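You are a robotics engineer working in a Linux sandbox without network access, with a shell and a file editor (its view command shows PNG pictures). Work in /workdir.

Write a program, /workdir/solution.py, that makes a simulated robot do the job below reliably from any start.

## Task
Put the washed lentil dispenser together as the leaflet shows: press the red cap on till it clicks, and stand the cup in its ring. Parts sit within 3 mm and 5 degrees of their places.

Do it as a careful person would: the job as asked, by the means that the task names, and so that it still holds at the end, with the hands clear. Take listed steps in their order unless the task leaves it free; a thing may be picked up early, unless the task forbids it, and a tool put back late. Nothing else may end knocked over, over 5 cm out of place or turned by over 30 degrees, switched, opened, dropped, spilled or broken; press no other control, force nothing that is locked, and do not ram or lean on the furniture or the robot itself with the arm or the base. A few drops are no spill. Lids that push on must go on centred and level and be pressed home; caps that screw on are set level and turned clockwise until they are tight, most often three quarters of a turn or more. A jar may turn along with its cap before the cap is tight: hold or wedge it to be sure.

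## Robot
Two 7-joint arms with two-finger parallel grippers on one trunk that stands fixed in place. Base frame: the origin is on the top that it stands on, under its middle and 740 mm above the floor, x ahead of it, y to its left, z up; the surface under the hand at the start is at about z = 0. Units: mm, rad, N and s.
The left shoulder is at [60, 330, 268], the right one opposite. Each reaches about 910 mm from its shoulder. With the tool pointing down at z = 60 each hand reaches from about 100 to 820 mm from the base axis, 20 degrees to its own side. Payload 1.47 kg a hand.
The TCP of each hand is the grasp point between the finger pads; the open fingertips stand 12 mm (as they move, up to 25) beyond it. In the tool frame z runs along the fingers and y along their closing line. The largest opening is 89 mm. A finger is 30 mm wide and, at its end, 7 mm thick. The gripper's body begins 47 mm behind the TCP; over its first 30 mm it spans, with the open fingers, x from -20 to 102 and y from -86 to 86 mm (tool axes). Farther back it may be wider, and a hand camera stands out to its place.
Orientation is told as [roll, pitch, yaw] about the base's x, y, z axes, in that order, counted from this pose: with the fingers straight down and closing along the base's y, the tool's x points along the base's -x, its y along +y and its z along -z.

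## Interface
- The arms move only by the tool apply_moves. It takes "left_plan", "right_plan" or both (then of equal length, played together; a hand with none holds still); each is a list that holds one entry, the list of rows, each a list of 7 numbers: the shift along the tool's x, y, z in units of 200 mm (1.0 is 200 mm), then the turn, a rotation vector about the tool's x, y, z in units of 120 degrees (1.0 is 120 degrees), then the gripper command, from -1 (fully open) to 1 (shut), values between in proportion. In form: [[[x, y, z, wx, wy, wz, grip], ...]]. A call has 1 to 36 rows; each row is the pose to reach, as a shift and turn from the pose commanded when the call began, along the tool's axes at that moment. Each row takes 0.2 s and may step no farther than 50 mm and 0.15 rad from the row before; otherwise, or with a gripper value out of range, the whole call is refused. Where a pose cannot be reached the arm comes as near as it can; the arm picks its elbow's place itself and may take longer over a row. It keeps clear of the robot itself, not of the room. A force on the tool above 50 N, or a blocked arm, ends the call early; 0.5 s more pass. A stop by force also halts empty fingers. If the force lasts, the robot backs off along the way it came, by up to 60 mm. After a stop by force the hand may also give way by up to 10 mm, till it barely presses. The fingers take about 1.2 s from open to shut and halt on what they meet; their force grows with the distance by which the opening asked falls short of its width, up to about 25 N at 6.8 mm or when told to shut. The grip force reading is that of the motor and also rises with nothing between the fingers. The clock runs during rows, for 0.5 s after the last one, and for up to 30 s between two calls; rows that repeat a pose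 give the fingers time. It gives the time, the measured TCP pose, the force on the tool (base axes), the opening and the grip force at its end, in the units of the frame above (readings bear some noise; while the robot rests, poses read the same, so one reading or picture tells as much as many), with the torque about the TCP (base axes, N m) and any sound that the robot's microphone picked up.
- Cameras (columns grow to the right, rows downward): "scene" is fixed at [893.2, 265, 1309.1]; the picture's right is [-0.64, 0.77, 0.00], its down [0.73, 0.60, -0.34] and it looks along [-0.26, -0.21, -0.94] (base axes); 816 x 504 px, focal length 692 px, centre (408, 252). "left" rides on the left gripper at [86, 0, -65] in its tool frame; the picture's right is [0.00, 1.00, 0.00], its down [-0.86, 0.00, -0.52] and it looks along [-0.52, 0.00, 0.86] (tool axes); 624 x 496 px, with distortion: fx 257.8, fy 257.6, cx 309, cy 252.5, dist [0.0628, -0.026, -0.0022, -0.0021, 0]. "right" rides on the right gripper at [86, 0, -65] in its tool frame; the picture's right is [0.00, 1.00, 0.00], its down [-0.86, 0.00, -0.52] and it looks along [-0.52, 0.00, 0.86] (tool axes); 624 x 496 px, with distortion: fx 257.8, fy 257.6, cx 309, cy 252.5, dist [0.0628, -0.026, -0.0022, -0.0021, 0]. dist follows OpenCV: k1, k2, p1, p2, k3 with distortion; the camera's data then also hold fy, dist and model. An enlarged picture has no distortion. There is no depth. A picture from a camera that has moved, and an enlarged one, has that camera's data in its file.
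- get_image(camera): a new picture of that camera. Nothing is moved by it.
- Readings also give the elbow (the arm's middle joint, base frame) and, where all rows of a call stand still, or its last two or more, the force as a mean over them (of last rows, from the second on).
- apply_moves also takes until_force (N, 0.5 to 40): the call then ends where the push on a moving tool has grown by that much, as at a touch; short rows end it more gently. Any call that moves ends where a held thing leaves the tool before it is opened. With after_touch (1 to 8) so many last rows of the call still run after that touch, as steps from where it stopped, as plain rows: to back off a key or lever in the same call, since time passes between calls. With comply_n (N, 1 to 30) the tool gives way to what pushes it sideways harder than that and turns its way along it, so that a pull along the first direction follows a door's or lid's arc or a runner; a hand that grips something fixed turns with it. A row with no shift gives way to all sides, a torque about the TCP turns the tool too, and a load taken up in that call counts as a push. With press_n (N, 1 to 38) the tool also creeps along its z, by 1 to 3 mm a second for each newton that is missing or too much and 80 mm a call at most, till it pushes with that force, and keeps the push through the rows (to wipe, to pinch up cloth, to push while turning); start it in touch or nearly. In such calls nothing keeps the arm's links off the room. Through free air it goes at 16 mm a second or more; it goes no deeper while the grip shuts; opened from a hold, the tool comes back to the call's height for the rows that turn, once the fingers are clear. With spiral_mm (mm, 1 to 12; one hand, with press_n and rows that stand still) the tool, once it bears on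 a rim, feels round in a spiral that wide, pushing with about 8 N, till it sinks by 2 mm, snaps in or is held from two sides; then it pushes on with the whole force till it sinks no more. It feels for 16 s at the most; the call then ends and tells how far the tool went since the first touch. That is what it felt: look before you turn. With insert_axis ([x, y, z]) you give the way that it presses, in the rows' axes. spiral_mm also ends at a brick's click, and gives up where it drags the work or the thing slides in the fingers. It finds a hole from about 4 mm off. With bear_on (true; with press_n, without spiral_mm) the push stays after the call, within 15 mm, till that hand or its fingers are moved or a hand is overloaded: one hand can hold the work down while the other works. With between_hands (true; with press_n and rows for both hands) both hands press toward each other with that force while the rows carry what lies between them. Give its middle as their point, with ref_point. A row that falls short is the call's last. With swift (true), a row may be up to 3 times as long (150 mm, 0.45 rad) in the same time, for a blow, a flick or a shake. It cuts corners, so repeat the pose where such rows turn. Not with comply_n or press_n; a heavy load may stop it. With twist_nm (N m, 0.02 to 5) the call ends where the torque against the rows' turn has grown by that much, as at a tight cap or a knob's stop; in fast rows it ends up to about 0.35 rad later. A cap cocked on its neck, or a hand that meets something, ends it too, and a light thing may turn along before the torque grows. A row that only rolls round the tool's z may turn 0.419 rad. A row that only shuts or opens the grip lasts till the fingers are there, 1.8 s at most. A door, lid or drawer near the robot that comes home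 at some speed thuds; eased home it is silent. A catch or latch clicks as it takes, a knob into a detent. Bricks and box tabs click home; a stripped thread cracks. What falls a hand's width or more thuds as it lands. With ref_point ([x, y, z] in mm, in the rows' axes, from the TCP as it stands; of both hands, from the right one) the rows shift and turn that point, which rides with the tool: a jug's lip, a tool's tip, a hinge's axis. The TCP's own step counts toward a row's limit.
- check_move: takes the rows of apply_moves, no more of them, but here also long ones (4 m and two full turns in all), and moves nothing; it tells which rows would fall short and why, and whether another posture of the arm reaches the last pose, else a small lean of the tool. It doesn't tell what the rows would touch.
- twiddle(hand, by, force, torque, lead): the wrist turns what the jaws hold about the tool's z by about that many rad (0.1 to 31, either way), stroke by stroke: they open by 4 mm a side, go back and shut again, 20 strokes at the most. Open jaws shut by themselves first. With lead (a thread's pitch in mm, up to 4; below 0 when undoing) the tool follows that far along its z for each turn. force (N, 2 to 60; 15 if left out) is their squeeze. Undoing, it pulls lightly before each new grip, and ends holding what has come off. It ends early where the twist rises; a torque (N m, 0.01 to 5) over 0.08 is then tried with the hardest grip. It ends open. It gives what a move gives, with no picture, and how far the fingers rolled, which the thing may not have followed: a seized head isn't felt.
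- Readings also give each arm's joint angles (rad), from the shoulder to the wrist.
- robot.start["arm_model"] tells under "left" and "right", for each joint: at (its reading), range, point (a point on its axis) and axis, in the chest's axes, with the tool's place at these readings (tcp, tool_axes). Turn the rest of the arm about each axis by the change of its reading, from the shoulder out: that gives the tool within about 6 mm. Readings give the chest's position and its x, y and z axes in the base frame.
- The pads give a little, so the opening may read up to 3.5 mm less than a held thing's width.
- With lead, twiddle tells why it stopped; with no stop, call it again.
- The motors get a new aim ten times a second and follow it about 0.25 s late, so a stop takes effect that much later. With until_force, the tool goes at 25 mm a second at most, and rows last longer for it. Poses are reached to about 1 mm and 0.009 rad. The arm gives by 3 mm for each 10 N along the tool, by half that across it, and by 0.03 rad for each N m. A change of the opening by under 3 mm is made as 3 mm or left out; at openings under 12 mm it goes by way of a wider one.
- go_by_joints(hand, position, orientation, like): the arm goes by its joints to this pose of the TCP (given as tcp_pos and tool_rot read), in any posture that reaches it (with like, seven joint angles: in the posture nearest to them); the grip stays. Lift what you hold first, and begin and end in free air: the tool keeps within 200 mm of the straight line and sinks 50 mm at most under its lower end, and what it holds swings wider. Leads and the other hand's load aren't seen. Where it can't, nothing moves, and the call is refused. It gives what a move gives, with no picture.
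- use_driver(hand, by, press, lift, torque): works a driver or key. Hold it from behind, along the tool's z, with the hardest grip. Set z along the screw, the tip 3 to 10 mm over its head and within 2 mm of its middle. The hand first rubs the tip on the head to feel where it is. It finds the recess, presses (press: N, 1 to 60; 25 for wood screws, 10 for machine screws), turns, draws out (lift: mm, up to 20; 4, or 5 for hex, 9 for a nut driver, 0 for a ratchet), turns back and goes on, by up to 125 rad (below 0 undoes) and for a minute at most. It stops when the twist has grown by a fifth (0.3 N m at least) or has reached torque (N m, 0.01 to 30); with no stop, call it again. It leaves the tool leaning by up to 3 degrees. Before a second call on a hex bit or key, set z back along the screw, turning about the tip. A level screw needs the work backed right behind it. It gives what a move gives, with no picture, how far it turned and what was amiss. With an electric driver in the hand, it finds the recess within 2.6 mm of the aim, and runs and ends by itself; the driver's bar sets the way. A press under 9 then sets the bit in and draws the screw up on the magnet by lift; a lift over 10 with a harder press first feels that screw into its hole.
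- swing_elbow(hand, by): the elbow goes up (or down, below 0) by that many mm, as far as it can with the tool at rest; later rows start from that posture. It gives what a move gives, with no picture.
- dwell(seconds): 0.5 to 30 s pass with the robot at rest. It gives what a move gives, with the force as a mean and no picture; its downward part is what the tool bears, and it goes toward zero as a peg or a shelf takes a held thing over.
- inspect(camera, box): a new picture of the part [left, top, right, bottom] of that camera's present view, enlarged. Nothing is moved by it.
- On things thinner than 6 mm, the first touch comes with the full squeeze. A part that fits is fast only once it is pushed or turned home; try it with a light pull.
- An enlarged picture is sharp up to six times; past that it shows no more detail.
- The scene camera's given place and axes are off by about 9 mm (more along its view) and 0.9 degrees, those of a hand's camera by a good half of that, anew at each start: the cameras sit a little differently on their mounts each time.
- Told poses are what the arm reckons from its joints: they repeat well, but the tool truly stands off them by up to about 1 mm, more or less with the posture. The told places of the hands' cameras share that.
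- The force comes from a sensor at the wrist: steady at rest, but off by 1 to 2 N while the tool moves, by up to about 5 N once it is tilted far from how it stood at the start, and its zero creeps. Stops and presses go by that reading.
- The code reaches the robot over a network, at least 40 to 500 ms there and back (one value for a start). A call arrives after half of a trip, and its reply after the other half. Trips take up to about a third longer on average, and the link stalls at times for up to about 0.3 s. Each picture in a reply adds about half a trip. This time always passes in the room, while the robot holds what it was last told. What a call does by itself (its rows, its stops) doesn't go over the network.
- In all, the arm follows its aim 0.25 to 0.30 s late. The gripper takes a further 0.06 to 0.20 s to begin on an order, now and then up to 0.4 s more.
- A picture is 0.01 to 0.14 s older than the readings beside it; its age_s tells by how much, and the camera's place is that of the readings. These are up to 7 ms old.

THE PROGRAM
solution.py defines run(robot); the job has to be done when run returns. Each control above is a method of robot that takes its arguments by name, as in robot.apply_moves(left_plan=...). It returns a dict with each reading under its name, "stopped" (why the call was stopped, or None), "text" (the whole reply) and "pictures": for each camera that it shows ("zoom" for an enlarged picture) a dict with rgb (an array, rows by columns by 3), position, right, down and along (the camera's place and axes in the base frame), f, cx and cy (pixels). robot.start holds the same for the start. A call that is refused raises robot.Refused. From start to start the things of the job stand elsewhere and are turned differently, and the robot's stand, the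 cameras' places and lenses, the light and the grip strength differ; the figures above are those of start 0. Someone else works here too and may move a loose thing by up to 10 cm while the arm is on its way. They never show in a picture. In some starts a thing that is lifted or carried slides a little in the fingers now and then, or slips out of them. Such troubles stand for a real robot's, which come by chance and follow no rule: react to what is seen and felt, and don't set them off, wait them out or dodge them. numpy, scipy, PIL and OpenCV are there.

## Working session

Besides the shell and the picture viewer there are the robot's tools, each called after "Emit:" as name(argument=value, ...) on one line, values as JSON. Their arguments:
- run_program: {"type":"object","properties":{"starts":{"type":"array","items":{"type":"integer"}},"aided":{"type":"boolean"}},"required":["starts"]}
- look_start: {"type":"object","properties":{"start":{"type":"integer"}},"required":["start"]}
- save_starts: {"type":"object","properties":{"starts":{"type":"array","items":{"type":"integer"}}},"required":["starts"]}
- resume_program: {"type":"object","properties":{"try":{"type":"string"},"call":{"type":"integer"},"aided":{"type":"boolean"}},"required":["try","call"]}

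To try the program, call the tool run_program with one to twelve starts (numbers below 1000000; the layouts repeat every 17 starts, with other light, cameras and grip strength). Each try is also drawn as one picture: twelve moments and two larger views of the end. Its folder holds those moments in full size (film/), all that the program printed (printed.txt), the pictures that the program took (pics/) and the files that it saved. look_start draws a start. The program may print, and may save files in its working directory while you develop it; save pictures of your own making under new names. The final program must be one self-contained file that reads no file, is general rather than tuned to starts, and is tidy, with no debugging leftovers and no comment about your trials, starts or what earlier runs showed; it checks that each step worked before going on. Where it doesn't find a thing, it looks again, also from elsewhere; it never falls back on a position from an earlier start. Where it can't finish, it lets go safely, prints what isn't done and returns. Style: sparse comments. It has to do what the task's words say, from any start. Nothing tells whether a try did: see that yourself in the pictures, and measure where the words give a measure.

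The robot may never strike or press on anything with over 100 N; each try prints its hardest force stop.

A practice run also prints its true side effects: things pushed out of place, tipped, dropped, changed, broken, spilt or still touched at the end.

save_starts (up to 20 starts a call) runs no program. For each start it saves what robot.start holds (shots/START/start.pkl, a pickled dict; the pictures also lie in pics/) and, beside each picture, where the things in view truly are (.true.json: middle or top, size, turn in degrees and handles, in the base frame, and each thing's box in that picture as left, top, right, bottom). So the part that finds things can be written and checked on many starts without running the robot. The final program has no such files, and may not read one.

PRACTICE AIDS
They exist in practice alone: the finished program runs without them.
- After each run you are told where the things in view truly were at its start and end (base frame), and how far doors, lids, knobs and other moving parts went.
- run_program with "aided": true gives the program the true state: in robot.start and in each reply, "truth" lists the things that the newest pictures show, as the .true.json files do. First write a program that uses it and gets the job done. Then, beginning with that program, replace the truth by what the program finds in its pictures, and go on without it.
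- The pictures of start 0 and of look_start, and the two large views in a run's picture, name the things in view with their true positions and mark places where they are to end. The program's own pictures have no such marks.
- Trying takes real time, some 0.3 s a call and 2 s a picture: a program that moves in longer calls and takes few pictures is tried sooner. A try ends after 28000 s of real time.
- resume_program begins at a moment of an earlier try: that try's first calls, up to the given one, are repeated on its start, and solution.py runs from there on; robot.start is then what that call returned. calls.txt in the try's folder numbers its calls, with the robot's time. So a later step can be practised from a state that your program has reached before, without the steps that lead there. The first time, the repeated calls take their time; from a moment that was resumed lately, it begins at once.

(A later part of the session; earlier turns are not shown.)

```bash
cd /workdir/dev; cat b_models.py x_log.py lg; cat fake.py t_plan.py
```

```text
# ---------------------------------------------------------------- shapes

def rect(x0, x1, y0, y1, z):
    return np.array([(x0, y0, z), (x1, y0, z), (x1, y1, z), (x0, y1, z)], float)


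def square(a, b, z):
    return rect(-a, a, -b, b, z)


def circle(centre, axis, radius, count):
    u = unit(np.cross(axis, (0.3, 0.5, 0.8)))
    turns = np.arange(count)[:, None] * 2 * np.pi / count
    return np.asarray(centre) + radius * (u * np.cos(turns) + np.cross(axis, u) * np.sin(turns))


class Shape:
    """Edge samples to match in pictures, and convex solids that hide them and can be hit."""

    def __init__(self, pitch=3.0, clear=False):
        self.pitch, self.clear = pitch, clear
        self.samples = np.zeros((0, 7))
        self.corners = np.zeros((0, 3))
        self.solids, self.bounds = [], []

    def line(self, a, b, radius=0.0):
        a, b = np.asarray(a, float), np.asarray(b, float)
        count = max(2, round(norm(b - a) / self.pitch))
        points = np.linspace(a, b, count + 2)[1:-1]
        self.samples = np.r_[self.samples, np.c_[points, [[*unit(b - a), radius]] * count]]

    def loop(self, *outlines):
        for corners in outlines:
            for k in range(len(corners)):
                self.line(corners[k - 1], corners[k])

    def rounded(self, corners, radius):
        for k, side in product(range(len(corners)), (-1, 1)):
            self.line(corners[k - 1], corners[k], side * radius)

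    def join(self, A, B):
        for a, b in zip(A, B):
            self.line(a, b)

    def ring(self, centre, axis, radius):
        points = circle(centre, axis, radius, max(10, round(6.3 * radius / self.pitch)))
        along = unit(np.cross(axis, points - centre))
        self.samples = np.r_[self.samples, np.c_[points, along, np.zeros(len(points))]]

    def solid(self, *outlines):
        points = np.concatenate(outlines)
        self.solids.append(np.unique(ConvexHull(points).equations.round(4), axis=0))
        self.bounds.append((points.min(0), points.max(0)))
        self.corners = np.r_[self.corners, points]
        self.low, self.high = self.corners.min(0), self.corners.max(0)
        self.centre = (self.low + self.high) / 2
        self.radius = norm(self.corners - self.centre).max()

    def block(self, x0, x1, y0, y1, z0, z1):
        self.solid(rect(x0, x1, y0, y1, z0), rect(x0, x1, y0, y1, z1))

    def box(self, x0, x1, y0, y1, z0, z1):
        low, high = rect(x0, x1, y0, y1, z0), rect(x0, x1, y0, y1, z1)
        self.loop(low, high)
        self.join(low, high)
        self.solid(low, high)

    def walls(self, *outlines):
        for k in range(len(outlines[0])):
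            self.solid(*[corners[[k - 1, k]] for corners in outlines])

    def rod(self, a, b, radius, ends=(0, 0)):
        """A cylinder from a to b with chamfered ends."""
        axis = unit(np.subtract(b, a))
        start, stop = a + axis * ends[0], b - axis * ends[1]
        self.line(start, stop, radius)
        self.line(start, stop, -radius)
        rims = {(*start, radius), (*stop, radius), (*a, radius - ends[0]), (*b, radius - ends[1])}
        for rim in sorted(rims):
            self.ring(rim[:3], axis, rim[3])
        self.solid(*[circle(rim[:3], axis, rim[3], 14) for rim in rims])

    def outline(self, eye, every=1):
        """Edge points, their directions and their visibility, as seen from one or many eyes."""
        points, along, r = np.split(self.samples[::every], [3, 6], axis=1)
        out = eye[..., None, :] - points
        out = out - along * (out * along).sum(-1, keepdims=True)
        share = np.minimum(np.abs(r) / norm(out)[..., None], 0.99)
        points = points + r * np.cross(along, unit(out)) * np.sqrt(1 - share ** 2) + np.abs(r) * share * unit(out)
        return points, along, ~self.hides(points, eye)

    def hides(self, points, eye, grown=-0.3):
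        hidden = np.zeros(points.shape[:-1], bool)
        for planes in [] if self.clear else self.solids:
            height = points @ planes[:, :3].T + planes[:, 3] - grown
            slope = (eye[..., None, :] - points) @ planes[:, :3].T + 1e-9
            crossing = -height / slope
            hidden |= np.where(slope < 0, crossing, 0).max(-1).clip(0) < np.where(slope > 0, crossing, 1).min(-1)
        return hidden

    def distance(self, points):
        least = np.inf
        for planes, (low, high) in zip(self.solids, self.bounds):
            height = (points @ planes[:, :3].T + planes[:, 3]).max(-1)
            outside = norm(points - points.clip(low, high))
            least = np.minimum(least, np.where(outside > 0, np.maximum(outside, height), height))
        return least


def stand_shape():
    s = Shape(4)
    s.rounded(square(66.5, 89, 3.5), 3.5)
    s.rounded(square(66.5, 89, 9.5), 3.5)
    s.solid(square(68, 90.5, 0), square(70, 92.5, 3.5), square(70, 92.5, 9.5), square(68, 90.5, 13))
    shelf = [rect(-36, 36, -37.4, 80.7, z) for z in (97.4, 102.6)]
    hole = [rect(-23.7, 23.7, -22, 27.4, z) for z in (97.4, 102.6)]
    s.loop(*shelf, *hole)
    s.walls(*shelf, *hole)
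    s.box(-19.5, 19.5, 62, 80.3, 13, 97.4)
    for k in (-1, 1):
        rail = [np.array([(47 * k, -66, z), (47 * k, 46.8, z), (41.8 * k, 46.8, z), (41.8 * k, -50, z)])
                for z in (13, 20.5)]
        s.loop(rail[1])
        s.solid(*rail)
    s.box(-41.8, 41.8, 43.5, 46.8, 13, 20.5)
    return s


def tray_shape():
    s = Shape()
    s.rounded(rect(-39.5, 39.5, -46.6, 50.5, 9.7), 0.9)
    s.rounded(rect(-39.7, 39.7, -46.7, 50.7, 1), 0.9)
    s.walls(*[rect(-39.5 - e, 39.5 + e, -46.6 - e, 50.5 + e, z) for e in (-1, 1) for z in (0, 10)])
    s.block(-40.5, 40.5, -47.5, 51.5, 0, 2)
    s.ring((0, 11.5, 7), Z, 30.7)
    s.ring((0, 11.5, 7), Z, 28.3)
    s.box(-15.7, 15.7, -51.7, -48.8, 9, 21.3)
    return s


def housing_shape():
    s = Shape()
    low, high, inner = square(27, 35, 14), square(27, 35, 80), square(23.6, 31.6, 80)
    s.loop(low, high, inner)
    s.join(low, high)
    s.walls(low, high, inner, square(23.7, 31.7, 14))
    spigot = [square(16.6, 16.6, 0), square(23.3, 23.3, 9), square(23.3, 23.3, 14)]
    s.loop(*spigot[:2])
    s.solid(*spigot)
    for k in (-1, 1):
        s.ring((27 * k, 0, 48.2), X, 5.3)
    return s


def wheel_shape():
    s = Shape(2)
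    s.rod(-23 * X, 23 * X, 6.9)
    for k in (-1, 1):
        s.loop(square(3.9, 3.9, 23 * k)[:, ::-1])
        s.box(-18.5, 18.5, -1.3, 1.3, 7 * k, 28 * k)
        s.box(-18.5, 18.5, 7 * k, 28 * k, -1.3, 1.3)
    return s


def axle_shape():
    s = Shape(2)
    s.rod(0 * X, 22 * X, 19, (2, 2))
    s.rod(-3 * X, 0 * X, 5)
    shaft = [square(a, a, x)[:, ::-1] for a, x in ((3.6, -3), (3.6, -50.5), (2.4, -55.4))]
    s.join(*shaft[:2])
    s.join(*shaft[1:])
    s.solid(*shaft)
    s.rod(-66.4 * X, -55.4 * X, 2.8, (1, 0))
    return s


def cap_shape():
    s = Shape(1.2)
    s.rod(-18 * X, 0 * X, 11, (2, 0))
    s.ring(0 * X, X, 3)
    return s


def hopper_shape():
    s = Shape(clear=True)
    levels = [square(30.2, 38.5, 0), square(30.2, 38.5, 10.5), square(41.9, 41.9, 37), square(41.9, 41.9, 92)]
    inner = square(39.3, 39.3, 92)
    s.loop(levels[0], levels[3], inner, square(23.5, 31.6, 10.5))
    s.join(*levels[2:])
    s.join(*levels[1:3])
    s.walls(*levels[2:], inner, square(39.3, 39.3, 37))
    s.solid(*levels[:3])
    return s


def sieve_shape():
    s = Shape()
    flange, inner = [square(44, 44, z) for z in (18, 21)], square(35.2, 35.2, 21)
    s.loop(*flange, inner, square(37.5, 37.5, 0))
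    s.walls(*flange, inner, square(35.2, 35.2, 18))
    s.walls(*[square(a, a, z) for a in (35.2, 37.5) for z in (0, 18)])
    for x in np.linspace(-26.4, 26.4, 7):
        for k in (-1, 1):
            s.line((x + 2 * k, -35, 3), (x + 2 * k, 35, 3))
    s.block(-35, 35, -35, 35, 0, 3)
    return s


def lid_shape():
    s = Shape()
    s.rounded(square(43.6, 43.6, 7.4), 1.4)
    s.rounded(square(43.6, 43.6, 8.6), 1.4)
    s.solid(square(44.3, 44.3, 6), square(45, 45, 8), square(44.3, 44.3, 10))
    s.block(-34, 34, -34, 34, 0, 6)
    s.pitch = 1.5
    s.rod(10 * Z, 30 * Z, 12, (0, 2))
    return s


def cup_shape():
    s = Shape(2.5)
    s.rod(0 * Z, 50 * Z, 25)
    s.ring(50 * Z, Z, 21.9)
    s.box(-2.2, 2.2, -75, -25, 28, 49)
    return s


def board_shape():
    s = Shape(8)
    s.loop(square(135, 140, 8.7))
    s.block(-135, 135, -140, 140, 0, 9)
    return s


def leaflet_shape():
    s = Shape(10)
    face = np.array([(-210, -96, 2), (210, -96, 2), (210, 46, 264), (-210, 46, 264)])
    s.loop(face)
    s.solid(face, face + 4 * Y)
    s.solid(face, square(210, 97, 0))
    return s


def basket_shape():
    s = Shape(8)
    for (a, b), k in product(((110, 145), (104, 139)), (-1, 1)):
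        s.line((k * a, -115, 89), (k * a, 115, 89))
        s.line((-80, k * b, 89), (80, k * b, 89))
    s.walls(*[square(a, b, z) for a, b in ((110, 145), (104, 139)) for z in (0, 90)])
    s.block(-104, 104, -139, 139, 0, 85)
    return s


def blocks_shape(*blocks):
    s = Shape()
    for block in blocks:
        s.block(*block)
    return s


SHAPES = {
    "stand": stand_shape(), "tray": tray_shape(), "housing": housing_shape(), "wheel": wheel_shape(),
    "axle": axle_shape(), "cap": cap_shape(), "hopper": hopper_shape(), "sieve": sieve_shape(),
    "lid": lid_shape(), "cup": cup_shape(), "leaflet": leaflet_shape(), "basket": basket_shape(),
    "left board": board_shape(), "right board": board_shape(),
    "wheel rest": blocks_shape((19, 24, -13, 13, -31, 0), (-24, -19, -13, 13, -31, 0)),
    "axle rest": blocks_shape((2, 20, -22, 22, -19, -11), (-45, -35, -9, 9, -19, 2)),
    "cap rest": blocks_shape((-17, -1, -16.5, 16.5, -11, -3.3)),
    "room": blocks_shape((-400, 450, 640, 900, 0, 600), (-200, 40, -70, 70, 0, 900)),
    "unseen": blocks_shape((100, 800, -800, 640, 0, 115), (110, 200, -260, 260, 0, 270)),
}

# How a thing is searched for: its colour, the width and height of that patch, how far the patch may lie from its
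# middle, its usual and its upset attitudes, the yaws that look different, and its tilt on a board's edge.
Kind = namedtuple("Kind", "colour patch height span usual upset yaws tip sure", defaults=[0.42])
LEVEL, OVER = np.eye(4), turn(X, 180)
KINDS = {
    "stand": Kind("green", 170, 13, 70, [LEVEL], [], 360, 0),
    "leaflet": Kind("white", 300, 130, 110, [turn(Z, 50)], [], 80, 0),
    "basket": Kind("green", 130, 60, 110, [LEVEL], [], 180, 0),
    "sieve": Kind("orange", 85, 22, 24, [LEVEL], [OVER, turn(X, 95), turn(Y, 95)], 180, 8),
    "wheel": Kind("orange", 45, 38, 15, [turn(X, a) for a in range(-30, 60, 15)], [turn(Y, 90)], 180, 0),
    "cup": Kind("blue", 55, 35, 42, [LEVEL], [turn(Y, 90), turn(Y, -90), turn(X, -90), turn(X, 40), OVER], 360, 15),
    "cap": Kind("red", 20, 18, 10, [LEVEL], [turn(Y, 90), turn(Y, -90)], 360, 0),
    "tray": Kind("black", 90, 14, 26, [LEVEL], [turn(X, 186)], 360, 6),
    "lid": Kind("white", 90, 15, 30, [LEVEL], [turn(X, 155), turn(X + Y, 160)], 90, 8),
    "housing": Kind("white", 75, 70, 42, [LEVEL], [turn(X, 90), turn(Y, 90), OVER], 180, 8, 0.47),
    "axle": Kind("black", 30, 30, 44, [LEVEL, turn(Y, -14)], [turn(Y, 90)], 360, 0),
    "hopper": Kind("clear", 85, 55, 40, [LEVEL], [turn(X, 90), turn(Y, 90), OVER], 180, 11, 0.33),
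    "left board": Kind("grey", 270, 9, 70, [LEVEL], [], 180, 0, 0.3),
    "right board": Kind("grey", 270, 9, 70, [LEVEL], [], 180, 0, 0.3),
}

# Each part, in the leaflet's order: what it sits on, where, and the turns that leave it the same.
Seat = namedtuple("Seat", "mate T turns")
SEATS = {
    "tray": Seat("stand", at(0, -8.5, 14), [LEVEL]),
    "housing": Seat("stand", at(0, 2.7, 89), spins(Z, 2)),
    "wheel": Seat("housing", at(z=48), [a @ b for a, b in product(spins(X, 4), spins(Z, 2))]),
    "axle": Seat("housing", at(27.3, 0, 48), spins(X, 4)),
    "cap": Seat("housing", at(-28, 0, 48), spins(X, 24)),
    "hopper": Seat("housing", at(z=70), spins(Z, 2)),
    "sieve": Seat("hopper", at(z=74), spins(Z, 2)),
    "lid": Seat("sieve", at(z=15), spins(Z, 4)),
    "cup": Seat("stand", at(0, 3, 16), [LEVEL]),
}

# Ways in: the part's offsets from its seat, ending where it is lined up and about to enter.
WAYS_IN = {
    "tray": [[(0, -run, 130), (0, -run, 12)] for run in (110, 70, 35)],
    "housing": [[(0, 0, 65), (0, 0, 20)]],
    "wheel": [[(0, 0, 95), (0, 0, 63)]],
    "axle": [[(76, 0, 60), (76, 0, 0)]],
    "cap": [[(-22, 0, 60), (-22, 0, 0)]],
    "hopper": [[(0, 0, 55), (0, 0, 16)]],
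    "sieve": [[(0, 0, 65), (0, 0, 25)]],
    "lid": [[(0, 0, 60), (0, 0, 14)]],
    "cup": [[(x, y, 130), (x, y, 15), (0, 0, 15)] for x, y in ((90, 0), (-90, 0), (75, -35), (-75, -35))],
}


# ======== development logging
import pickle, time, traceback, os, sys
np.set_printoptions(suppress=True,precision=1,linewidth=170)
NAMES={'stand':'dispenser stand','tray':'drip tray','housing':'wheel housing','wheel':'paddle wheel','axle':'knob axle','cap':'axle cap','hopper':'lentil hopper','sieve':'stone sieve','lid':'hopper lid','cup':'portion cup','leaflet':'dispenser leaflet','left board':'wheel board','right board':'hopper board','basket':'clothes basket'}
_L=dict(n=0,pic=0,truth={},clock=0,t0=time.process_time(),job=None)
_f=open('log.txt','w');_sees=open('sees.pkl','wb');_matches=open('matches.pkl','wb')
def log(*a): _print('%d'%_L['n'],*a,file=_f,flush=True)
_print=print
def say(*a): log('PRINT',*a);_print(*a)
def _v(v): return ','.join('%g'%(round(float(x),1)+0) for x in v)
def _d(A,B):
    d=difference(A,B);return '%s|%s'%(_v(d[:3]),_v(np.degrees(d[3:])))
_call=Link.call
def call(self,control,**k):
    try: r=_call(self,control,**k)
    except Setback as e: log('REFUSED',e);raise
    _L['n']+=1;_L['clock']=r.get('clock',_L['clock'])
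    for t in r.get('truth',[]) or []: _L['truth'][t['name']]=t
    if control=='apply_moves':
        o={a:b for a,b in k.items() if 'plan' not in a}
        for s in('left','right'):
            if s+'_plan' in k and (o or r['stopped'] or not np.any(np.abs(np.array(k[s+'_plan'][0])[:,:6])>1e-6)) and len(k)-len(o)==1:
                log('  move',s,len(k[s+'_plan'][0]),o,'->',_v(r[s+'_tcp_pos']),'F',_v(r[s+'_wrist_force']),'gap',r[s+'_finger_gap'],r['stopped'] or '')
    if 'heard' in r['text']: log('  HEARD',r['text'].partition('heard')[2][:60].replace('\n',' '))
    if r['stopped'] and 'as much as was asked' not in r['stopped']: log('  STOP',control,r['stopped'])
    return r
Link.call=call
_look=Arm.look
def look(self,points):
    v=_look(self,points);v.n=_L['n'];v.pic=self.link.reading['pictures']['zoom'];return v
Arm.look=look
def _truth(n,T):
    t=_L['truth'].get(NAMES[n])
    if not t or T is None: return ''
    return 'err %s y %.1f/%d t %.1f/%d'%(_v(apply(T,SHAPES[n].centre)-t['centre']),heading(T[:3,0]),t['yaw'],angle(T[:3,2],Z),t['tilt'])
def _overlay(v,n,T,tag):
    if not hasattr(v,'im'): v.im=np.ascontiguousarray((v.rgb[...,::-1]*255).astype(np.uint8))
    P,D,ok=SHAPES[n].outline(apply(inv(T),v.eye));P=apply(T,P)
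    for u in v.project(P[ok&v.shows(P)]): cv2.circle(v.im,tuple(int(q) for q in u*8),8,(255,0,255) if tag else (0,255,255),-1,cv2.LINE_AA,3)
    cv2.imwrite('o%04d.jpg'%v.n,v.im,[cv2.IMWRITE_JPEG_QUALITY,85])
_fit=fit
def fit(name,guess,views,covers,*a):
    m=_fit(name,guess,views,covers,*a)
    if sys._getframe(1).f_code.co_name=='match' and len(a)>2 and a[0][0]==5: _L['slides']=_L.get('slides',[])+['%.2f'%m.quality]
    elif sys._getframe(1).f_code.co_name=='match':
        j=_L['job'];held=any(x.held==name for x in j.arms)
        log('see',name,'held' if held else '','q %.2f seen %.2f'%(m.quality,m.seen),'d',_d(guess,m.T),_truth(name,m.T))
        _overlay(views[-1],name,m.T,held);v=views[-1]
        pickle.dump(dict(n=v.n,name=name,T=m.T,q=m.quality,held=held,covers=covers,told=v.told,cam=v.T,f=v.f,mid=v.middle,hand=v.hand,truth=_L['truth'].get(NAMES[name]),fitted=list(j.fitted)),_sees);_sees.flush()
    return m
_bm=best_match
def best_match(name,spot,views,covers,upset=False):
    m=_bm(name,spot,views,covers,upset)
    pickle.dump(dict(n=[v.n for v in views],name=name,spot=spot,upset=upset,T=m.T,q=m.quality,covers=covers,cams=[(v.T,v.f,v.middle,v.hand) for v in views],truth=_L['truth'].get(NAMES[name])),_matches);_matches.flush()
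    log('match',name,spot,'upset' if upset else '',len(views),'q %.2f seen %.2f'%(m.quality,m.seen),_truth(name,m.T));return m
def _wrap(cls,name,show):
    f=getattr(cls,name)
    def g(self,*a,**k):
        try: r=f(self,*a,**k)
        except Setback as e: log(name,'SETBACK',e);raise
        show(self,r,*a);return r
    setattr(cls,name,g)
def _way(w): return w and '%s cost %.1f grip %s z %s lean %.0f'%(w.arm.side,w.cost,w.grip.T[:3,3],w.grip.T[:3,2],angle(w.tools[1][:3,2],-Z))
_wrap(Eyes,'calibrate',lambda s,r,arm:log('calibrated',arm.side,_d(np.eye(4),arm.correction),_truth('stand',s.places['stand'])))
_wrap(Job,'plan',lambda s,r,name:log('PLAN',name,_way(r[0]),'DOWN',r[1] and r[1].part[:3,3]))
def _held(s,r,arm,*a):
    if _L.get('slides'): log('slides',*_L.pop('slides'),'->',_truth(arm.held,arm.T@arm.hold))
_wrap(Eyes,'see_held',_held)
def _save(s,r,*a):
    j=_L['job'];pickle.dump(dict(places=dict(j.places),fitted=list(j.fitted),cor=[x.correction for x in j.arms],open=[x.opening for x in j.arms],held=[(x.held,x.hold,x.held and tuple(x.pinch)) for x in j.arms]),open('state%04d.pkl'%_L['n'],'wb'));log('STATE',j.fitted,a)
_wrap(Eyes,'survey',_save);_wrap(Job,'do',_save)
_init=Job.__init__
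def init(self,robot):
    if robot.start['clock']>1:
        robot.start['pictures']={s:robot.get_image(camera=s)['pictures'][s] for s in('left','right')}
    _init(self,robot);_L['job']=self
    if os.path.exists('/workdir/dev/resume.pkl') and robot.start['clock']>1:
        d=pickle.load(open('/workdir/dev/resume.pkl','rb'));self.places.update(d['places']);self.fitted+=d['fitted']
        for x,c,o,h in zip(self.arms,d['cor'],d['open'],d['held']): x.correction,x.opening=c,o;x.held,x.hold,x.pinch=h[0],h[1],h[0] and Grip(*h[2])
        self.eyes.survey=lambda:None
Job.__init__=init
_run=run
def run(robot):
    globals()['print']=say
    try: _run(robot)
    except Exception: log(traceback.format_exc());_print(traceback.format_exc().strip().split('\n')[-1][-200:])
    log('END');_print('calls',_L['n'],'clock',_L['clock'],'cpu %.0f'%(time.process_time()-_L['t0']))
#!/bin/bash
# lg RUN FROM TO [pattern]
awk -v a=$2 -v b=$3 '$1+0>=a && $1+0<=b' /workdir/runs/$1/log.txt | grep -E "${4:-.}" | grep -v '^[0-9]* match' | cut -c1-${W:-150}
import pickle,json,numpy as np,sys
sys.path.insert(0,'/workdir')
import solution as S
from solution import *
np.set_printoptions(suppress=True,precision=2,linewidth=170)
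def truth_of(st):
    th={}
    for c in('scene','left','right'):
        for t in json.load(open(f'/workdir/shots/{st}/pics/000_{c}.true.json'))['things']: th[t['name']]=t
    return th
class Fake:
    class Refused(Exception): pass
    def __init__(s,st):
        s.start=pickle.load(open(f'/workdir/shots/{st}/start.pkl','rb'));s.start['truth']=list(truth_of(st).values())
        s.r=dict(s.start);chest=pose(s.r['chest position'],np.array(s.r['chest axes']).T)
        s.c={n:Chain(s.r['arm_model'][n],chest) for n in('left','right')};s.calls=0
    def set(s,n,q):
        T=s.c[n].forward(np.array(q))[0]@DOWN
        s.r[n+'_joint angles']=list(q);s.r[n+'_tcp_pos']=T[:3,3];s.r[n+'_tool_rot']=Rotation.from_matrix(T[:3,:3]).as_euler('xyz')
    def go_by_joints(s,hand,position,orientation,like): s.calls+=1;s.set(hand,like);return s.r
    def dwell(s,seconds): return s.r
    def inspect(s,camera,box): return {**s.r,'pictures':{'zoom':s.start['pictures'][camera]}}
if __name__=='__main__':
    import os;os.chdir('/tmp')
    for st in map(int,sys.argv[1:]): f=Fake(st);S.run(f);print('calls',f.calls)
from fake import *
import time
NAMES={'stand':'dispenser stand','tray':'drip tray','housing':'wheel housing','wheel':'paddle wheel','axle':'knob axle','cap':'axle cap','hopper':'lentil hopper','sieve':'stone sieve','lid':'hopper lid','cup':'portion cup','leaflet':'dispenser leaflet','left board':'wheel board','right board':'hopper board','basket':'clothes basket'}
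def true_pose(n,truth):
    t=truth[NAMES[n]];yaw=t['yaw']+{'wheel':90,'cap':-90}.get(n,0)
    c=np.array(t['centre']);
    if 'board' in n: c[2]=4.5
    return pose(c)@turn(Z,yaw)@pose(-SHAPES[n].centre)
def setup(st):
    f=Fake(st);link=Link(f);w=World();arms=[Arm(link,w,s) for s in('right','left')];arms[0].other,arms[1].other=arms[::-1]
    tr=truth_of(st)
    for n in NAMES:
        if NAMES[n] in tr: w.places[n]=true_pose(n,tr)
    for n in('wheel','axle','cap'): w.places[n+' rest']=w.places[n]
    return f,w,arms,tr
if __name__=='__main__':
  t=time.time();G=all_grips();print({n:len(g) for n,g in G.items()},time.time()-t)
  for st in map(int,sys.argv[1:]):
    f,w,arms,tr=setup(st);out=[];t=time.time()
    for n in SEATS:
        seat=w.places[SEATS[n].mate]@SEATS[n].T;best=[]
        for arm in arms:
            takes=ways_to_take(arm,n,[w.places[n]],G[n]) if n in w.places else []
            gs=list({id(x.grip):x.grip for x in takes}.values())
            fits=ways_to_fit(arm,n,seat,gs)
            if n=='cap':
                b=ways_to_push(arm.other,w.places['axle']@at(22));fits=[x._replace(cost=with_backing(x,b)[0]) for x in fits]
            best+=[(a.cost+b.cost,arm.side[0],angle(-a.tools[0][:3,2],Z),angle(-b.tools[0][:3,2],Z)) for a in takes for b in fits if a.grip is b.grip]
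        out.append('%s %.1f%s %d/%d'%(n[:3],*min(best)) if best and min(best)[0]<99 else n.upper()+' NONE')
        w.places[n]=seat;w.fitted.append(n)
    print(st,'yaw',tr['dispenser stand']['yaw'],' | '.join(out),'%.0fs'%(time.time()-t))
```

```bash
cd /workdir; W=170 dev/lg 035_start18 700 746; sed -n '716,744p' runs/035_start18/calls.txt | cut -c1-260; ls runs/035_start18 | grep -v '^o0\|^o1' | head -30
```

```text
701 see sieve held q 0.68 seen 0.60 d -0.3,-0.1,-0.3|-0.1,0,0.1 err -1.3,-0.8,-0.1 y -30.9/149 t 0.6/1
701 see hopper  q 0.57 seen 0.57 d 0.4,0.2,-0.2|0.1,-0.1,0.3 err 0.3,0.9,0.8 y -31.1/149 t 0.6/0
704 see sieve held q 0.69 seen 0.61 d -0.1,0.2,-0.3|0,-0.1,-0.1 err -0.8,0.3,-0.4 y -31.5/148 t 0.6/1
704 see hopper  q 0.54 seen 0.41 d -0.3,0.2,-0.2|0,0.1,0.1 err -0.2,0.9,0.8 y -31.2/149 t 0.4/0
708   move right 11 {'until_force': 4} -> 488.5,32.9,267.6 F 0.2,-0.9,-0.2 gap 8.7 
708 entered sieve [ 0.7 -0.1 -0.4]
709   move right 1 {} -> 488.3,32.9,267.6 F 0.3,-1.2,0 gap 22.9 
713 see stand  q 0.66 seen 0.24 d -0.1,0.4,-0.3|0.1,0,0 err -0.5,1.3,0.5 y -30.8/-31 t 0.3/0
714 see hopper  q 0.48 seen 0.21 d 0,-0.1,0|0.1,-0.1,0.4 err -1,0.8,0.7 y -30.9/149 t 0.5/0
714 see sieve  q 0.77 seen 0.77 d 0.1,0.3,-0.2|-0.3,-0.3,-0.1 err -0.7,0.6,-0.3 y -31.1/149 t 0.5/0
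714 confirm sieve 0.4,0.3,-0.5|-0.1,-0.1,-0.1
714 STATE ['tray', 'housing', 'wheel', 'axle', 'cap', 'hopper', 'sieve'] ('sieve',)
714 PLAN lid left cost 0.9 grip [ 0.   2.9 37.7] z [ 0.  -0.2 -1. ] lean 10 DOWN None
717   move left 1 {} -> 350,340.4,397.8 F -0.3,0.5,0 gap 41.5 
721 see lid  q 0.62 seen 0.55 d -0.6,0.7,-0.3|1,0.4,0.2 err 0.2,-0.2,1.2 y -50.3/-140 t 0.1/0
724 see lid  q 0.61 seen 0.55 d -0.1,0.1,-0.2|0,0.1,0 err 0.1,-0.2,1.1 y -50.3/-140 t 0.1/0
727 see lid  q 0.57 seen 0.51 d -0.2,-0.5,-0.2|0.3,0.2,-0.1 err 0,-0.7,0.9 y -50.4/-140 t 0.3/0
731   move left 12 {'until_force': 6} -> 649.9,84.2,38.4 F -0.4,0.4,-0.2 gap 41.5 
733 see lid  q 0.54 seen 0.40 d -0.2,-0.3,0|-0.2,-0.3,0.1 err -0.3,-0.9,0.9 y -50.3/-140 t 0.2/0
734   move left 1 {} -> 649.5,84,38.7 F -0.6,0.4,0.2 gap 23.5 
738 see lid held q 0.54 seen 0.36 d 0.6,0.1,0.8|-0.3,-0.1,0.1 err -0.8,0,1.1 y -50.2/-140 t 0.3/0
738 slides 0.54 0.54 0.54 0.54 0.50 0.54 0.53 0.50 0.53 0.56 0.54 0.24 -> err -0.8,0,1.1 y -50.2/-140 t 0.3/0
740   HEARD : thud
742 see lid held q 0.51 seen 0.36 d -2.3,0.7,0.9|1.6,1.2,-0.9 err 0.4,-1.3,1.5 y -122.1/148 t 2.1/2
743 see stand  q 0.60 seen 0.20 d 0.4,-2.1,0.6|0,0,0 err -0.1,-0.8,1 y -30.8/-31 t 0.3/0
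746 see lid held q 0.54 seen 0.35 d -0.2,0.3,0.3|0.1,0.1,-0.1 err -0.1,-1,1.2 y -120.9/149 t 0.7/0
746 see sieve  q 0.12 seen 0.38 d -1.7,1,0.1|0,0,-0.8 err 126.9,154.6,202.3 y -31.8/133 t 0.5/138
746 PRINT lid: the stand is not where it should be
716 870.9 s go_by_joints
717 871.9 s apply_moves
718 874.3 s go_by_joints
719 875.8 s go_by_joints
720 876.8 s dwell
721 876.9 s inspect
722 878.8 s apply_moves
723 879.8 s dwell
724 879.9 s inspect
725 881.0 s apply_moves
726 882.0 s dwell
727 882.1 s inspect
728 882.9 s apply_moves
729 883.7 s apply_moves
730 884.5 s apply_moves
731 887.5 s apply_moves
732 888.6 s dwell
733 888.6 s inspect
734 890.1 s apply_moves
735 891.7 s apply_moves
736 893.5 s apply_moves
737 894.5 s dwell
738 894.6 s inspect
739 896.4 s go_by_joints
740 898.0 s go_by_joints
741 899.1 s dwell
742 899.2 s inspect
743 899.3 s inspect
744 900.2 s apply_moves
calls.txt
film
film.png
log.txt
matches.pkl
pics
printed.txt
sees.pkl
solution.py
state0060.pkl
state0376.pkl
state0449.pkl
state0491.pkl
state0546.pkl
state0626.pkl
state0671.pkl
state0714.pkl
```

```bash
cd /workdir; head -70 runs/035_start19/log.txt | cut -c1-150; echo; head -130 runs/035_start20/log.txt | grep -v '  move' | cut -c1-150
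```

```text
27 match stand [464. -96.  13.]  3 q 0.57 seen 1.23 err 4.1,-3.7,-3.6 y 47.8/48 t 0.1/0
27 match stand [476. -48.  13.]  3 q 0.51 seen 0.89 err 4,0.7,3 y 47.4/48 t 0.0/0
41 calib 0.67 0.8 0.3 | 0.68 0.4 0.1 | 0.65 0.6 0.2 | 0.70 0.3 0.2 |
41 calibrated left 2.9,3.9,3|-0.1,0,-0.4 err 1,-0.6,-0.3 y 47.9/48 t 0.1/0
57 calib 0.67 0.3 0.1 | 0.64 0.1 0.0 | 0.69 0.3 0.1 | 0.66 0.1 0.1 |
57 calibrated right 0.1,4.7,-4.3|0.1,-0.2,-0.2 err 0.6,-0.6,-0.6 y 48.1/48 t 0.1/0
60 match leaflet [190   0 130]  1 q 0.64 seen 1.00 err -5.2,-1.4,3.1 y 93.0/92 t 0.4/0
60 match basket [ 305 -590   80]  2 q 0.26 seen 0.51 
60 match sieve [ 376. -316.   22.]  3 q 0.69 seen 2.37 err 0.4,-1.5,-1.5 y 101.4/101 t 0.2/0
60 match wheel [448. 240.  38.]  3 q 0.45 seen 1.86 err 1.1,-1.7,0.4 y 90.0/0 t 7.5/90
60 match cup [636. 192.  35.]  4 q 0.56 seen 2.69 err 2,-1.6,1.4 y 133.5/133 t 0.7/0
60 match cap [580. 132.  18.]  4 q 0.56 seen 2.84 err 2.3,-1.9,0.3 y 90.1/-179 t 0.1/90
60 match tray [ 776. -668.   14.]  1 q 0.16 seen 0.54 err 104.9,-157.9,2 y -176.2/161 t 7.2/9
60 match tray [776. 260.  14.]  2 q 0.16 seen 1.16 err 99.5,764.4,2 y -2.5/161 t 8.4/9
60 match tray [776. 128.  14.]  3 q 0.18 seen 1.46 err 107.4,627.5,1.4 y 1.5/161 t 9.8/9
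60 match tray [ 776. -216.   14.]  2 q 0.13 seen 1.26 err 100.4,290.7,-3.7 y -0.4/161 t 8.6/9
70 match tray [ 776. -668.   14.]  2 q 0.16 seen 1.37 err 111.1,-154,-0.6 y -179.6/161 t 9.8/9
70 match tray [ 776. -668.   14.] upset 2 q 0.23 seen 0.55 err 112.4,-173.6,-8.6 y 0.3/161 t 170.6/9
80 match tray [776. 260.  14.]  2 q 0.16 seen 1.29 err 111.4,752.5,1 y -0.6/161 t 10.1/9
80 match tray [776. 260.  14.] upset 2 q 0.27 seen 0.59 err 113.7,768.2,-8 y 180.0/161 t 172.6/9
88 match tray [776. 128.  14.]  2 q 0.17 seen 1.44 err 111.9,617.5,3.7 y -179.8/161 t 8.9/9
88 match tray [776. 128.  14.] upset 2 q 0.27 seen 0.59 err 113.8,631,-3.8 y 179.9/161 t 170.1/9
88 match axle [532. 252.  30.]  4 q 0.55 seen 2.87 err 2.1,-0.9,0.7 y 90.5/92 t 10.9/90
88 match lid [648. -28.  15.]  4 q 0.43 seen 2.21 err 1.7,-1,2.8 y 96.3/96 t 0.7/0
88 match housing [436. 120.  70.]  3 q 0.58 seen 1.52 err 2.6,-0.5,1.8 y 90.2/90 t 2.5/0
88 match hopper [ 384. -440.   55.]  3 q 0.35 seen 2.73 err 1,-1.1,-0.7 y 46.5/-134 t 8.8/8
88 match right board [ 520. -388.    9.]  2 q 0.55 seen 1.83 err 1,-0.8,-1.6 y 90.0/90 t 0.1/0
88 match left board [528. 236.   9.]  2 q 0.51 seen 1.81 err 2.5,-1.9,-15.6 y 90.0/90 t 0.0/0
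88 STATE [] ()
88 plan SETBACK the tray lies so that no grip takes it to its seat
88 PRINT tray: the tray lies so that no grip takes it to its seat
96 match tray [770.7 258.2  11. ]  2 q 0.19 seen 1.38 err 111.4,763.3,2.3 y 0.1/161 t 6.4/9
96 match tray [770.7 258.2  11. ] upset 2 q 0.32 seen 0.59 err 113.3,778.6,-1.2 y 0.3/161 t 169.3/9
110 match tray [ 776. -112.   14.]  1 q 0.19 seen 0.63 err 110.8,422.2,-5.2 y 2.5/161 t 6.1/9
110 match tray [372. 560.  14.]  2 q 0.24 seen 1.11 err -290.8,1088.9,3.7 y 93.5/161 t 3.9/9
110 match tray [776. -24.  14.]  3 q 0.20 seen 1.88 err 106.6,490.4,6.4 y -0.6/161 t 18.4/9
110 match tray [776.  64.  14.]  3 q 0.19 seen 1.77 err 108.3,561.5,2.5 y 179.5/161 t 17.6/9
118 match tray [372. 560.  14.]  2 q 0.18 seen 1.32 err -274.1,1075.7,6.6 y -0.9/161 t 8.3/9
118 match tray [372. 560.  14.] upset 2 q 0.24 seen 0.59 err -299,1078,-4.1 y -1.8/161 t 173.3/9
127 match tray [ 776. -112.   14.]  2 q 0.15 seen 1.34 err 111.5,400.4,-2.1 y 0.0/161 t 8.5/9
127 match tray [ 776. -112.   14.] upset 2 q 0.25 seen 0.59 err 113.4,389.3,-3.7 y 180.0/161 t 167.5/9
133 match tray [776. -24.  14.]  2 q 0.17 seen 1.40 err 111.3,462.8,1.4 y 0.1/161 t 5.2/9
133 match tray [776. -24.  14.] upset 2 q 0.31 seen 0.60 err 113.2,471.8,-2.4 y 0.5/161 t 168.1/9
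148 match tray [776. -88.  14.]  1 q 0.18 seen 0.56 err 104.8,432.1,-1.6 y 179.7/161 t 5.2/9
148 match tray [776.   0.  14.]  2 q 0.22 seen 1.02 err 108.5,520.8,1.3 y -179.6/161 t 13.3/9
148 match tray [776.  88.  14.]  2 q 0.20 seen 1.12 err 107.3,595.7,2.8 y -179.6/161 t 12.7/9
148 match tray [776. 176.  14.]  2 q 0.18 seen 1.07 err 110.2,668.9,-2.7 y -179.8/161 t 13.1/9
157 match tray [776. -88.  14.]  2 q 0.18 seen 1.38 err 111.4,403.3,0.9 y -179.8/161 t 0.8/9
157 match tray [776. -88.  14.] upset 2 q 0.30 seen 0.59 err 113.5,414.4,-9.5 y 0.4/161 t 172.6/9
163 match tray [776.   0.  14.]  2 q 0.14 seen 1.36 err 110.3,506.2,-4.3 y -179.8/161 t 8.8/9
163 match tray [776.   0.  14.] upset 2 q 0.21 seen 0.58 err 111.8,490.1,-3.6 y 0.2/161 t 173.6/9
174 match tray [776.  88.  14.]  2 q 0.19 seen 1.42 err 111.9,601.2,-3.5 y -179.9/161 t 2.6/9
174 match tray [776.  88.  14.] upset 2 q 0.31 seen 0.62 err 113.7,604.9,-4.3 y 0.2/161 t 173.5/9
188 match tray [776.  88.  14.]  1 q 0.18 seen 0.58 err 102.3,596.3,-1.1 y -179.8/161 t 2.8/9
188 match tray [ 776. -668.   14.]  1 q 0.16 seen 0.45 err 105.6,-180.6,3.2 y -179.4/161 t 5.8/9
188 match tray [776.   0.  14.]  2 q 0.15 seen 1.13 err 96.9,505.7,0 y 0.6/161 t 9.4/9
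188 match tray [ 776. -224.   14.]  2 q 0.13 seen 1.29 err 99.9,300.8,-0.4 y -179.0/161 t 6.3/9
197 match tray [776.  88.  14.]  2 q 0.18 seen 1.28 err 111.8,610.8,2 y 0.3/161 t 9.7/9
197 match tray [776.  88.  14.] upset 2 q 0.24 seen 0.59 err 114,618.6,-14.8 y 180.0/161 t 174.2/9
210 match tray [ 776. -668.   14.]  2 q 0.17 seen 1.34 err 111,-148.5,-1.1 y -179.9/161 t 9.8/9
210 match tray [ 776. -668.   14.] upset 2 q 0.23 seen 0.58 err 112.2,-146.7,-8.9 y 0.2/161 t 172.1/9
216 match tray [776.   0.  14.]  2 q 0.12 seen 1.33 err 110.7,502.4,-8.8 y 0.2/161 t 8.7/9
216 match tray [776.   0.  14.] upset 2 q 0.19 seen 0.58 err 111.8,514.5,-5.3 y 0.3/161 t 172.0/9
232 match tray [520. 240.  14.]  3 q 0.09 seen 1.17 err -145.8,728.8,-3 y -2.2/161 t 6.8/9
232 match tray [268.  12.  14.]  3 q 0.20 seen 2.08 err -411.8,509.9,3.4 y 11.0/161 t 9.4/9
232 match tray [ 228. -276.   14.]  2 q 0.29 seen 1.27 err -426.4,266.8,15.4 y -168.9/161 t 12.0/9
232 match tray [ 384. -268.   14.]  4 q 0.20 seen 1.64 err -268.8,218.3,-3.8 y -168.2/161 t 0.7/9
241 match tray [ 228. -276.   14.]  2 q 0.09 seen 1.42 err -420,255,7.2 y -40.0/161 t 13.7/9
241 match tray [ 228. -276.   14.] upset 2 q 0.14 seen 0.61 err -426.5,260.8,2.5 y -143.6/161 t 173.3/9
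249 match tray [268.  12.  14.]  2 q 0.16 seen 1.42 err -413.3,514.4,4.3 y -166.9/161 t 4.6/9

27 match stand [ 332. -644.   13.]  3 q 0.20 seen 0.80 err -148.1,-542,0 y 90.7/-180 t 0.3/0
27 match stand [500. -80.  13.]  3 q 0.62 seen 1.13 err 5.2,1.4,0.5 y -179.5/-180 t 0.2/0
27 match stand [516. -48.  13.]  3 q 0.11 seen 1.26 err -22.2,107.2,4.3 y -1.7/-180 t 0.4/0
27 match stand [264. 116.  13.]  2 q 0.17 seen 0.78 err -218.5,224.3,-0.2 y -92.4/-180 t 0.6/0
40 calib 0.65 0.7 0.2 | 0.67 0.2 0.1 | 0.65 0.2 0.1 | 0.67 0.5 0.1 |
40 calibrated left -0.6,4.4,-1.8|0.1,0.3,0.2 err -1.5,1.6,-0.4 y -179.6/-180 t 0.2/0
56 calib 0.66 0.5 0.3 | 0.62 0.8 0.1 | 0.67 0.3 0.3 | 0.68 0.9 0.1 |
56 calibrated right 1.6,4.4,-2.1|-0.2,-0.1,0.1 err -0.4,1.2,-0.2 y -179.5/-180 t 0.1/0
59 match leaflet [190   0 130]  1 q 0.74 seen 1.00 err -9,0.4,-0.4 y 87.7/87 t 0.9/0
59 match basket [ 305 -590   80]  2 q 0.15 seen 0.58 
59 match sieve [ 392. -280.   22.]  3 q 0.77 seen 2.35 err -0.2,0.7,-1.9 y 23.5/-157 t 0.4/0
59 match wheel [456. 232.  38.]  3 q 0.54 seen 1.81 err -1.2,1.6,0.3 y 87.9/-2 t 7.9/90
59 match cup [456. 384.  35.]  4 q 0.17 seen 3.14 err -1.2,2.3,14 y 107.1/-167 t 3.5/91
59 match cup [512. 404.  35.]  4 q 0.22 seen 2.57 err -1.4,-8.9,25.3 y 93.4/-167 t 11.3/91
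59 match cup [312. 616.  35.]  2 q 0.25 seen 1.28 err -172.8,206.5,28.2 y -155.8/-167 t 17.0/91
67 match cup [512. 404.  35.]  2 q 0.15 seen 1.55 err -1.2,2.2,16.9 y 92.8/-167 t 17.2/91
67 match cup [512. 404.  35.] upset 2 q 0.52 seen 1.38 err -1.8,0.8,0.6 y -168.2/-167 t 90.5/91
67 match cap [584. 120.  18.]  3 q 0.55 seen 2.35 err -1.5,0.4,-0.4 y 87.6/178 t 0.8/90
67 match tray [ 604. -400.   14.]  4 q 0.57 seen 2.64 err 0.7,0.8,-1.1 y -43.0/-43 t 0.4/0
67 match axle [540. 244.  30.]  4 q 0.56 seen 2.75 err -1.2,1.2,0.1 y 88.5/90 t 12.0/90
67 match lid [ 680. -228.   15.]  3 q 0.58 seen 1.66 err 0.7,1.1,-1.3 y -11.8/-102 t 1.3/0
67 match housing [ 644. -616.   70.]  3 q 0.08 seen 1.81 err 199.6,-718.6,-2.6 y 174.4/88 t 9.8/0
67 match housing [ 572. -592.   70.]  3 q 0.02 seen 1.67 err 80.7,-696.4,-2.6 y 179.6/88 t 10.2/0
67 match housing [ 448. -544.   70.]  3 q 0.34 seen 1.64 err -32.4,-697,-3.8 y 1.5/88 t 3.6/0
67 match housing [ 648. -540.   70.]  3 q 0.10 seen 1.81 err 198,-645.3,-5 y 0.9/88 t 1.6/0
74 match housing [ 448. -544.   70.]  2 q 0.21 seen 1.16 err -33,-641,3.9 y 76.6/88 t 5.5/0
74 match housing [ 448. -544.   70.] upset 2 q 0.17 seen 1.22 err -30.6,-699.7,-12.9 y -0.1/88 t 87.3/0
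82 match housing [ 644. -616.   70.]  2 q 0.06 seen 1.23 err 213.7,-753.8,-4.1 y 177.2/88 t 8.8/0
82 match housing [ 644. -616.   70.] upset 2 q 0.07 seen 1.38 err 219.3,-758.5,-12.4 y -91.2/88 t 94.5/0
88 match housing [ 648. -540.   70.]  2 q 0.12 seen 1.15 err 215.5,-650.6,-2.3 y 177.9/88 t 5.2/0
88 match housing [ 648. -540.   70.] upset 2 q 0.16 seen 1.21 err 178.2,-654.9,0.3 y -178.3/88 t 94.8/0
88 match hopper [ 440. -456.   55.]  3 q 0.45 seen 3.00 err -0.1,1,-1.4 y 166.8/167 t 0.2/0
88 match right board [ 516. -352.    9.]  2 q 0.54 seen 1.79 err 0.7,0.2,-3.1 y 92.0/92 t 0.3/0
88 match left board [548. 220.   9.]  2 q 0.67 seen 2.00 err -0.7,0.4,-16.8 y 87.7/88 t 0.1/0
88 STATE [] ()
88 PLAN tray right cost 1.1 grip [  0.  -57.2  36.1] z [ 0.  0. -1.] lean 0 DOWN None
94 see tray  q 0.60 seen 0.57 d -0.1,0,1.8|-0.4,0.3,0 err 0.6,0.8,0.6 y -42.9/-43 t 0.1/0
97 see tray  q 0.57 seen 0.58 d -0.4,-0.1,0.7|-0.1,0.1,0.1 err 0.2,0.8,1.4 y -42.8/-43 t 0.2/0
100 see tray  q 0.06 seen 0.47 d 0.9,-1.8,1.5|0.4,-1.7,-5.5 err 65.8,-22.1,2.8 y -48.3/-38 t 1.7/0
100 PRINT tray: the tray is not where it should be
111 match tray [ 607.2 -401.2   21.4]  2 q 0.13 seen 1.40 err 63.4,-47.2,3.8 y -38.4/-38 t 7.4/0
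111 match tray [ 607.2 -401.2   21.4] upset 2 q 0.16 seen 0.65 err 67.9,-45.5,-5.6 y -38.4/-38 t 169.0/0
123 match tray [ 540. -376.   14.]  3 q 0.55 seen 1.99 err -0.1,1.2,0.9 y -38.3/-38 t 2.6/0
123 PLAN tray right cost 1.3 grip [  0.  -46.7  35.8] z [ 0.  -0.2 -1. ] lean 10 DOWN [ 581.7 -356.5    9. ]
127 see tray  q 0.55 seen 0.66 d 0.5,-0.4,-0.7|-2,-0.8,-0.1 err 0.3,1.2,0.3 y -38.5/-38 t 0.8/0
130 see tray  q 0.56 seen 0.66 d 0,-0.1,0|0.1,-0.9,0.1 err 0.1,1,0.3 y -38.4/-38 t 0.1/0
133 see tray  q 0.59 seen 0.62 d 0,0.1,0.4|0.4,0.4,-0.2 err 0.2,1.1,0.6 y -38.6/-38 t 0.6/0
139 see tray  q 0.62 seen 0.54 d -0.2,0.1,-0.2|0,-0.1,0 err 0.1,1.1,0.4 y -38.6/-38 t 0.6/0
144 see tray held q 0.62 seen 0.55 d -0.3,0.1,-0.3|0,-0.3,-0.1 err 0,1.5,0.8 y -38.6/-39 t 0.5/0
144 slides 0.62 0.47 0.34 0.62 0.21 0.35 0.62 0.14 0.42 0.62 0.39 0.18 -> err 0,1.5,0.8 y -38.6/-39 t 0.5/0
147 see tray held q 0.58 seen 0.51 d -0.5,0.2,0.1|-0.1,0.2,0.1 err 0,0.8,0.6 y -160.4/-160 t 0.7/1
153 PLAN tray right cost 1.0 grip [  0.  -53.7  35.8] z [ 0.   0.2 -1. ] lean 10 DOWN None
156 see tray  q 0.57 seen 0.59 d -0.4,1.4,1.3|0.5,0,0 err 0.1,2.5,1.8 y -160.6/-161 t 0.4/0
159 see tray  q 0.55 seen 0.59 d 0.1,-0.6,-1|-0.3,-0.2,0 err 0.2,2,0.8 y -160.6/-161 t 0.2/0
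162 see tray  q 0.48 seen 0.46 d 0.6,-0.6,-0.3|0.1,0,-0.1 err 0.8,1.4,0.5 y -160.6/-161 t 0.3/0
168 see tray  q 0.55 seen 0.37 d -0.2,-0.6,-0.2|0.2,0.1,0 err 0.6,0.8,0.3 y -160.6/-161 t 0.4/0
173 see tray held q 0.48 seen 0.22 d 0.4,0,0.3|-0.1,-0.1,-0.2 err 0.2,0.6,0.3 y -160.9/-161 t 0.3/0
173 slides 0.45 0.41 0.39 0.28 0.19 0.42 0.46 0.33 0.35 0.33 0.24 0.33 -> err 0.2,0.6,0.3 y -160.9/-161 t 0.3/0
176 see tray held q 0.48 seen 0.22 d 0.2,0.5,0.2|0.1,0.1,0 err 0,1.4,0.7 y -179.5/-179 t 0.3/0
177 see stand  q 0.67 seen 0.10 d -0.2,-1.7,-0.9|0,0,0 err -0.6,-0.5,-1 y -179.6/-180 t 0.2/0
180 see tray held q 0.50 seen 0.22 d 0.1,-0.2,-0.1|0,0.1,0.1 err -0.1,1.5,0.8 y -179.4/-179 t 0.3/0
180 see stand  q 0.69 seen 0.10 d 0.2,-0.2,-0.1|0,0,0 err -0.4,-0.7,-1.1 y -179.5/-180 t 0.2/0
183 see tray held q 0.43 seen 0.22 d -0.2,-0.1,-0.1|0,-0.2,-0.1 err -0.7,1,0.5 y -179.5/-179 t 0.5/1
183 see stand  q 0.50 seen 0.12 d -0.1,-0.7,0.3|-0.1,0,-0.1 err -0.6,-1.2,-0.7 y -179.7/-180 t 0.1/0
188 see tray held q 0.45 seen 0.22 d 0.1,-0.1,0.2|0.1,0,0 err -0.5,0.7,0.5 y -179.8/-180 t 0.4/0
188 see stand  q 0.53 seen 0.12 d -0.2,-0.9,0.3|-0.1,0,0 err -0.8,-1.3,-0.7 y -179.6/-180 t 0.1/0
195 entered tray [-1.3 -2.5  1.1]
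201 see stand  q 0.64 seen 0.36 d -0.1,1.6,0.4|-0.1,0,0 err -0.6,1.1,-0.6 y -179.5/-180 t 0.1/0
202 see stand  q 0.63 seen 0.37 d 0,-0.2,0|-0.1,0,-0.1 err -0.6,1,-0.6 y -179.6/-180 t 0.1/0
202 see tray  q 0.41 seen 0.55 d 0,0.1,-0.8|-1.3,-0.3,-0.5 err 0.3,1.1,0 y -179.5/-179 t 0.8/0
202 confirm tray -1.2,-0.3,0.2|0.6,0.7,0.1
202 STATE ['tray'] ('tray',)
202 PLAN housing right cost 0.9 grip [ 0.   0.  77.9] z [ 0.  0. -1.] lean 4 DOWN None
209 see housing  q 0.18 seen 0.48 d -0.5,1.2,1.2|-0.8,1.3,-0.7 err -32.1,-695.3,-2.6 y 0.8/88 t 2.9/0
209 PRINT housing: the housing is not where it should be
217 match housing [ 423.6 -565.    45.2]  2 q 0.17 seen 1.17 err -60.5,-688.6,-1.3 y 90.0/88 t 2.7/0
217 match housing [ 423.6 -565.    45.2] upset 2 q 0.20 seen 1.20 err -66.7,-719.3,-14.7 y -98.8/88 t 101.8/0
234 match housing [ 112. -336.   70.]  2 q 0.25 seen 0.71 err -363,-468.1,-7.8 y 42.3/88 t 2.4/0
234 match housing [ 616. -664.   70.]  2 q 0.09 seen 1.11 err 141.8,-828.8,-2.1 y 89.7/88 t 3.5/0
234 match housing [ 164. -564.   70.]  1 q 0.35 seen 0.37 err -258,-690.5,-1.6 y 91.4/88 t 10.1/0
234 match housing [ 300. -164.   70.]  3 q 0.54 seen 1.58 err -175,-312.2,-5.6 y -180.0/88 t 13.0/0
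234 PLAN housing left cost 1.1 grip [ 0.   0.  74.4] z [ 0.  0. -1.] lean 13 DOWN None
240 see housing  q 0.31 seen 0.51 d 3.8,-1.3,1|2.8,-3,2.9 err -173.6,-315.4,-4.1 y -177.0/88 t 10.1/0
243 see housing  q 0.34 seen 0.53 d -0.5,2.8,-2.6|5.4,-1.7,-1.4 err -175.2,-316.3,-6.2 y -178.5/88 t 5.3/0
246 see housing  q 0.36 seen 0.51 d 1.9,0.2,1.2|3.5,-3.5,-0.4 err -175.7,-318.5,-5.1 y -179.2/88 t 6.0/0
250 PRINT housing: the fingers met something on their way to the housing
254 PLAN housing left cost 1.1 grip [ 0.   0.  74.4] z [ 0.  0. -1.] lean 6 DOWN None
257 see housing  q 0.29 seen 0.51 d -5.4,-1.2,-6|0.3,1.9,-0.6 err -179.8,-319.8,-11 y -179.8/88 t 4.0/0
260 see housing  q 0.29 seen 0.51 d 0.2,0.2,-2.2|0.5,-0.8,-0.1 err -180.1,-320,-13.2 y -180.0/88 t 4.7/0
263 see housing  q 0.38 seen 0.51 d -4.9,2.6,1.3|1.2,0.8,-0.8 err -184.5,-318.3,-11.8 y 179.1/88 t 4.0/0
263 PRINT housing: the housing has moved
267 PLAN housing left cost 1.4 grip [ 0.   0.  74.4] z [ 0.  0. -1.] lean 4 DOWN None
270 see housing  q 0.32 seen 0.53 d -1.8,3.8,-8.3|3.9,1.3,-0.4 err -185.5,-317.2,-20.2 y 178.5/88 t 5.4/0
273 see housing  q 0.32 seen 0.51 d -0.3,-0.4,0.2|0.7,0,-1.1 err -185.9,-318,-20.1 y 177.4/88 t 6.0/0
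276 see housing  q 0.39 seen 0.51 d 3.1,-3,8.5|-4.5,-2.7,1.1 err -184.6,-317.9,-11.6 y 178.8/88 t 5.5/0
280 PRINT housing: the fingers met something on their way to the housing
285 PLAN housing left cost 1.5 grip [ 1.1  0.  74.3] z [-0.2  0.  -1. ] lean 5 DOWN None
289 see housing  q 0.31 seen 0.51 d -5.7,2.2,-3.4|1.7,4.3,-0.4 err -187.4,-316.9,-14.9 y -1.8/88 t 2.9/0
292 see housing  q 0.40 seen 0.51 d 2.1,-0.6,2.8|-1.7,-3.3,0.1 err -187.6,-316.3,-12.2 y -1.5/88 t 4.5/0
295 see housing  q 0.38 seen 0.51 d 0.7,-0.7,5.9|-0.5,3.8,0.6 err -184.3,-316.7,-6.1 y -0.9/88 t 0.8/0
299 PRINT housing: the fingers met something on their way to the housing
302 PLAN housing left cost 1.1 grip [ 0.   0.  74.4] z [ 0.  0. -1.] lean 1 DOWN None
305 see housing  q 0.33 seen 0.53 d -4.2,3.4,-8|4.1,1,-1.2 err -187.9,-316.2,-14.3 y 177.9/88 t 4.5/0
308 see housing  q 0.33 seen 0.53 d 0.1,-1.1,1.2|1.1,0.1,-1 err -187.8,-318,-13.1 y 176.9/88 t 5.6/0
311 see housing  q 0.39 seen 0.51 d 1.2,-2,5.9|-5.2,0.2,2 err -186.4,-316.4,-7 y 178.8/88 t 0.7/0
```

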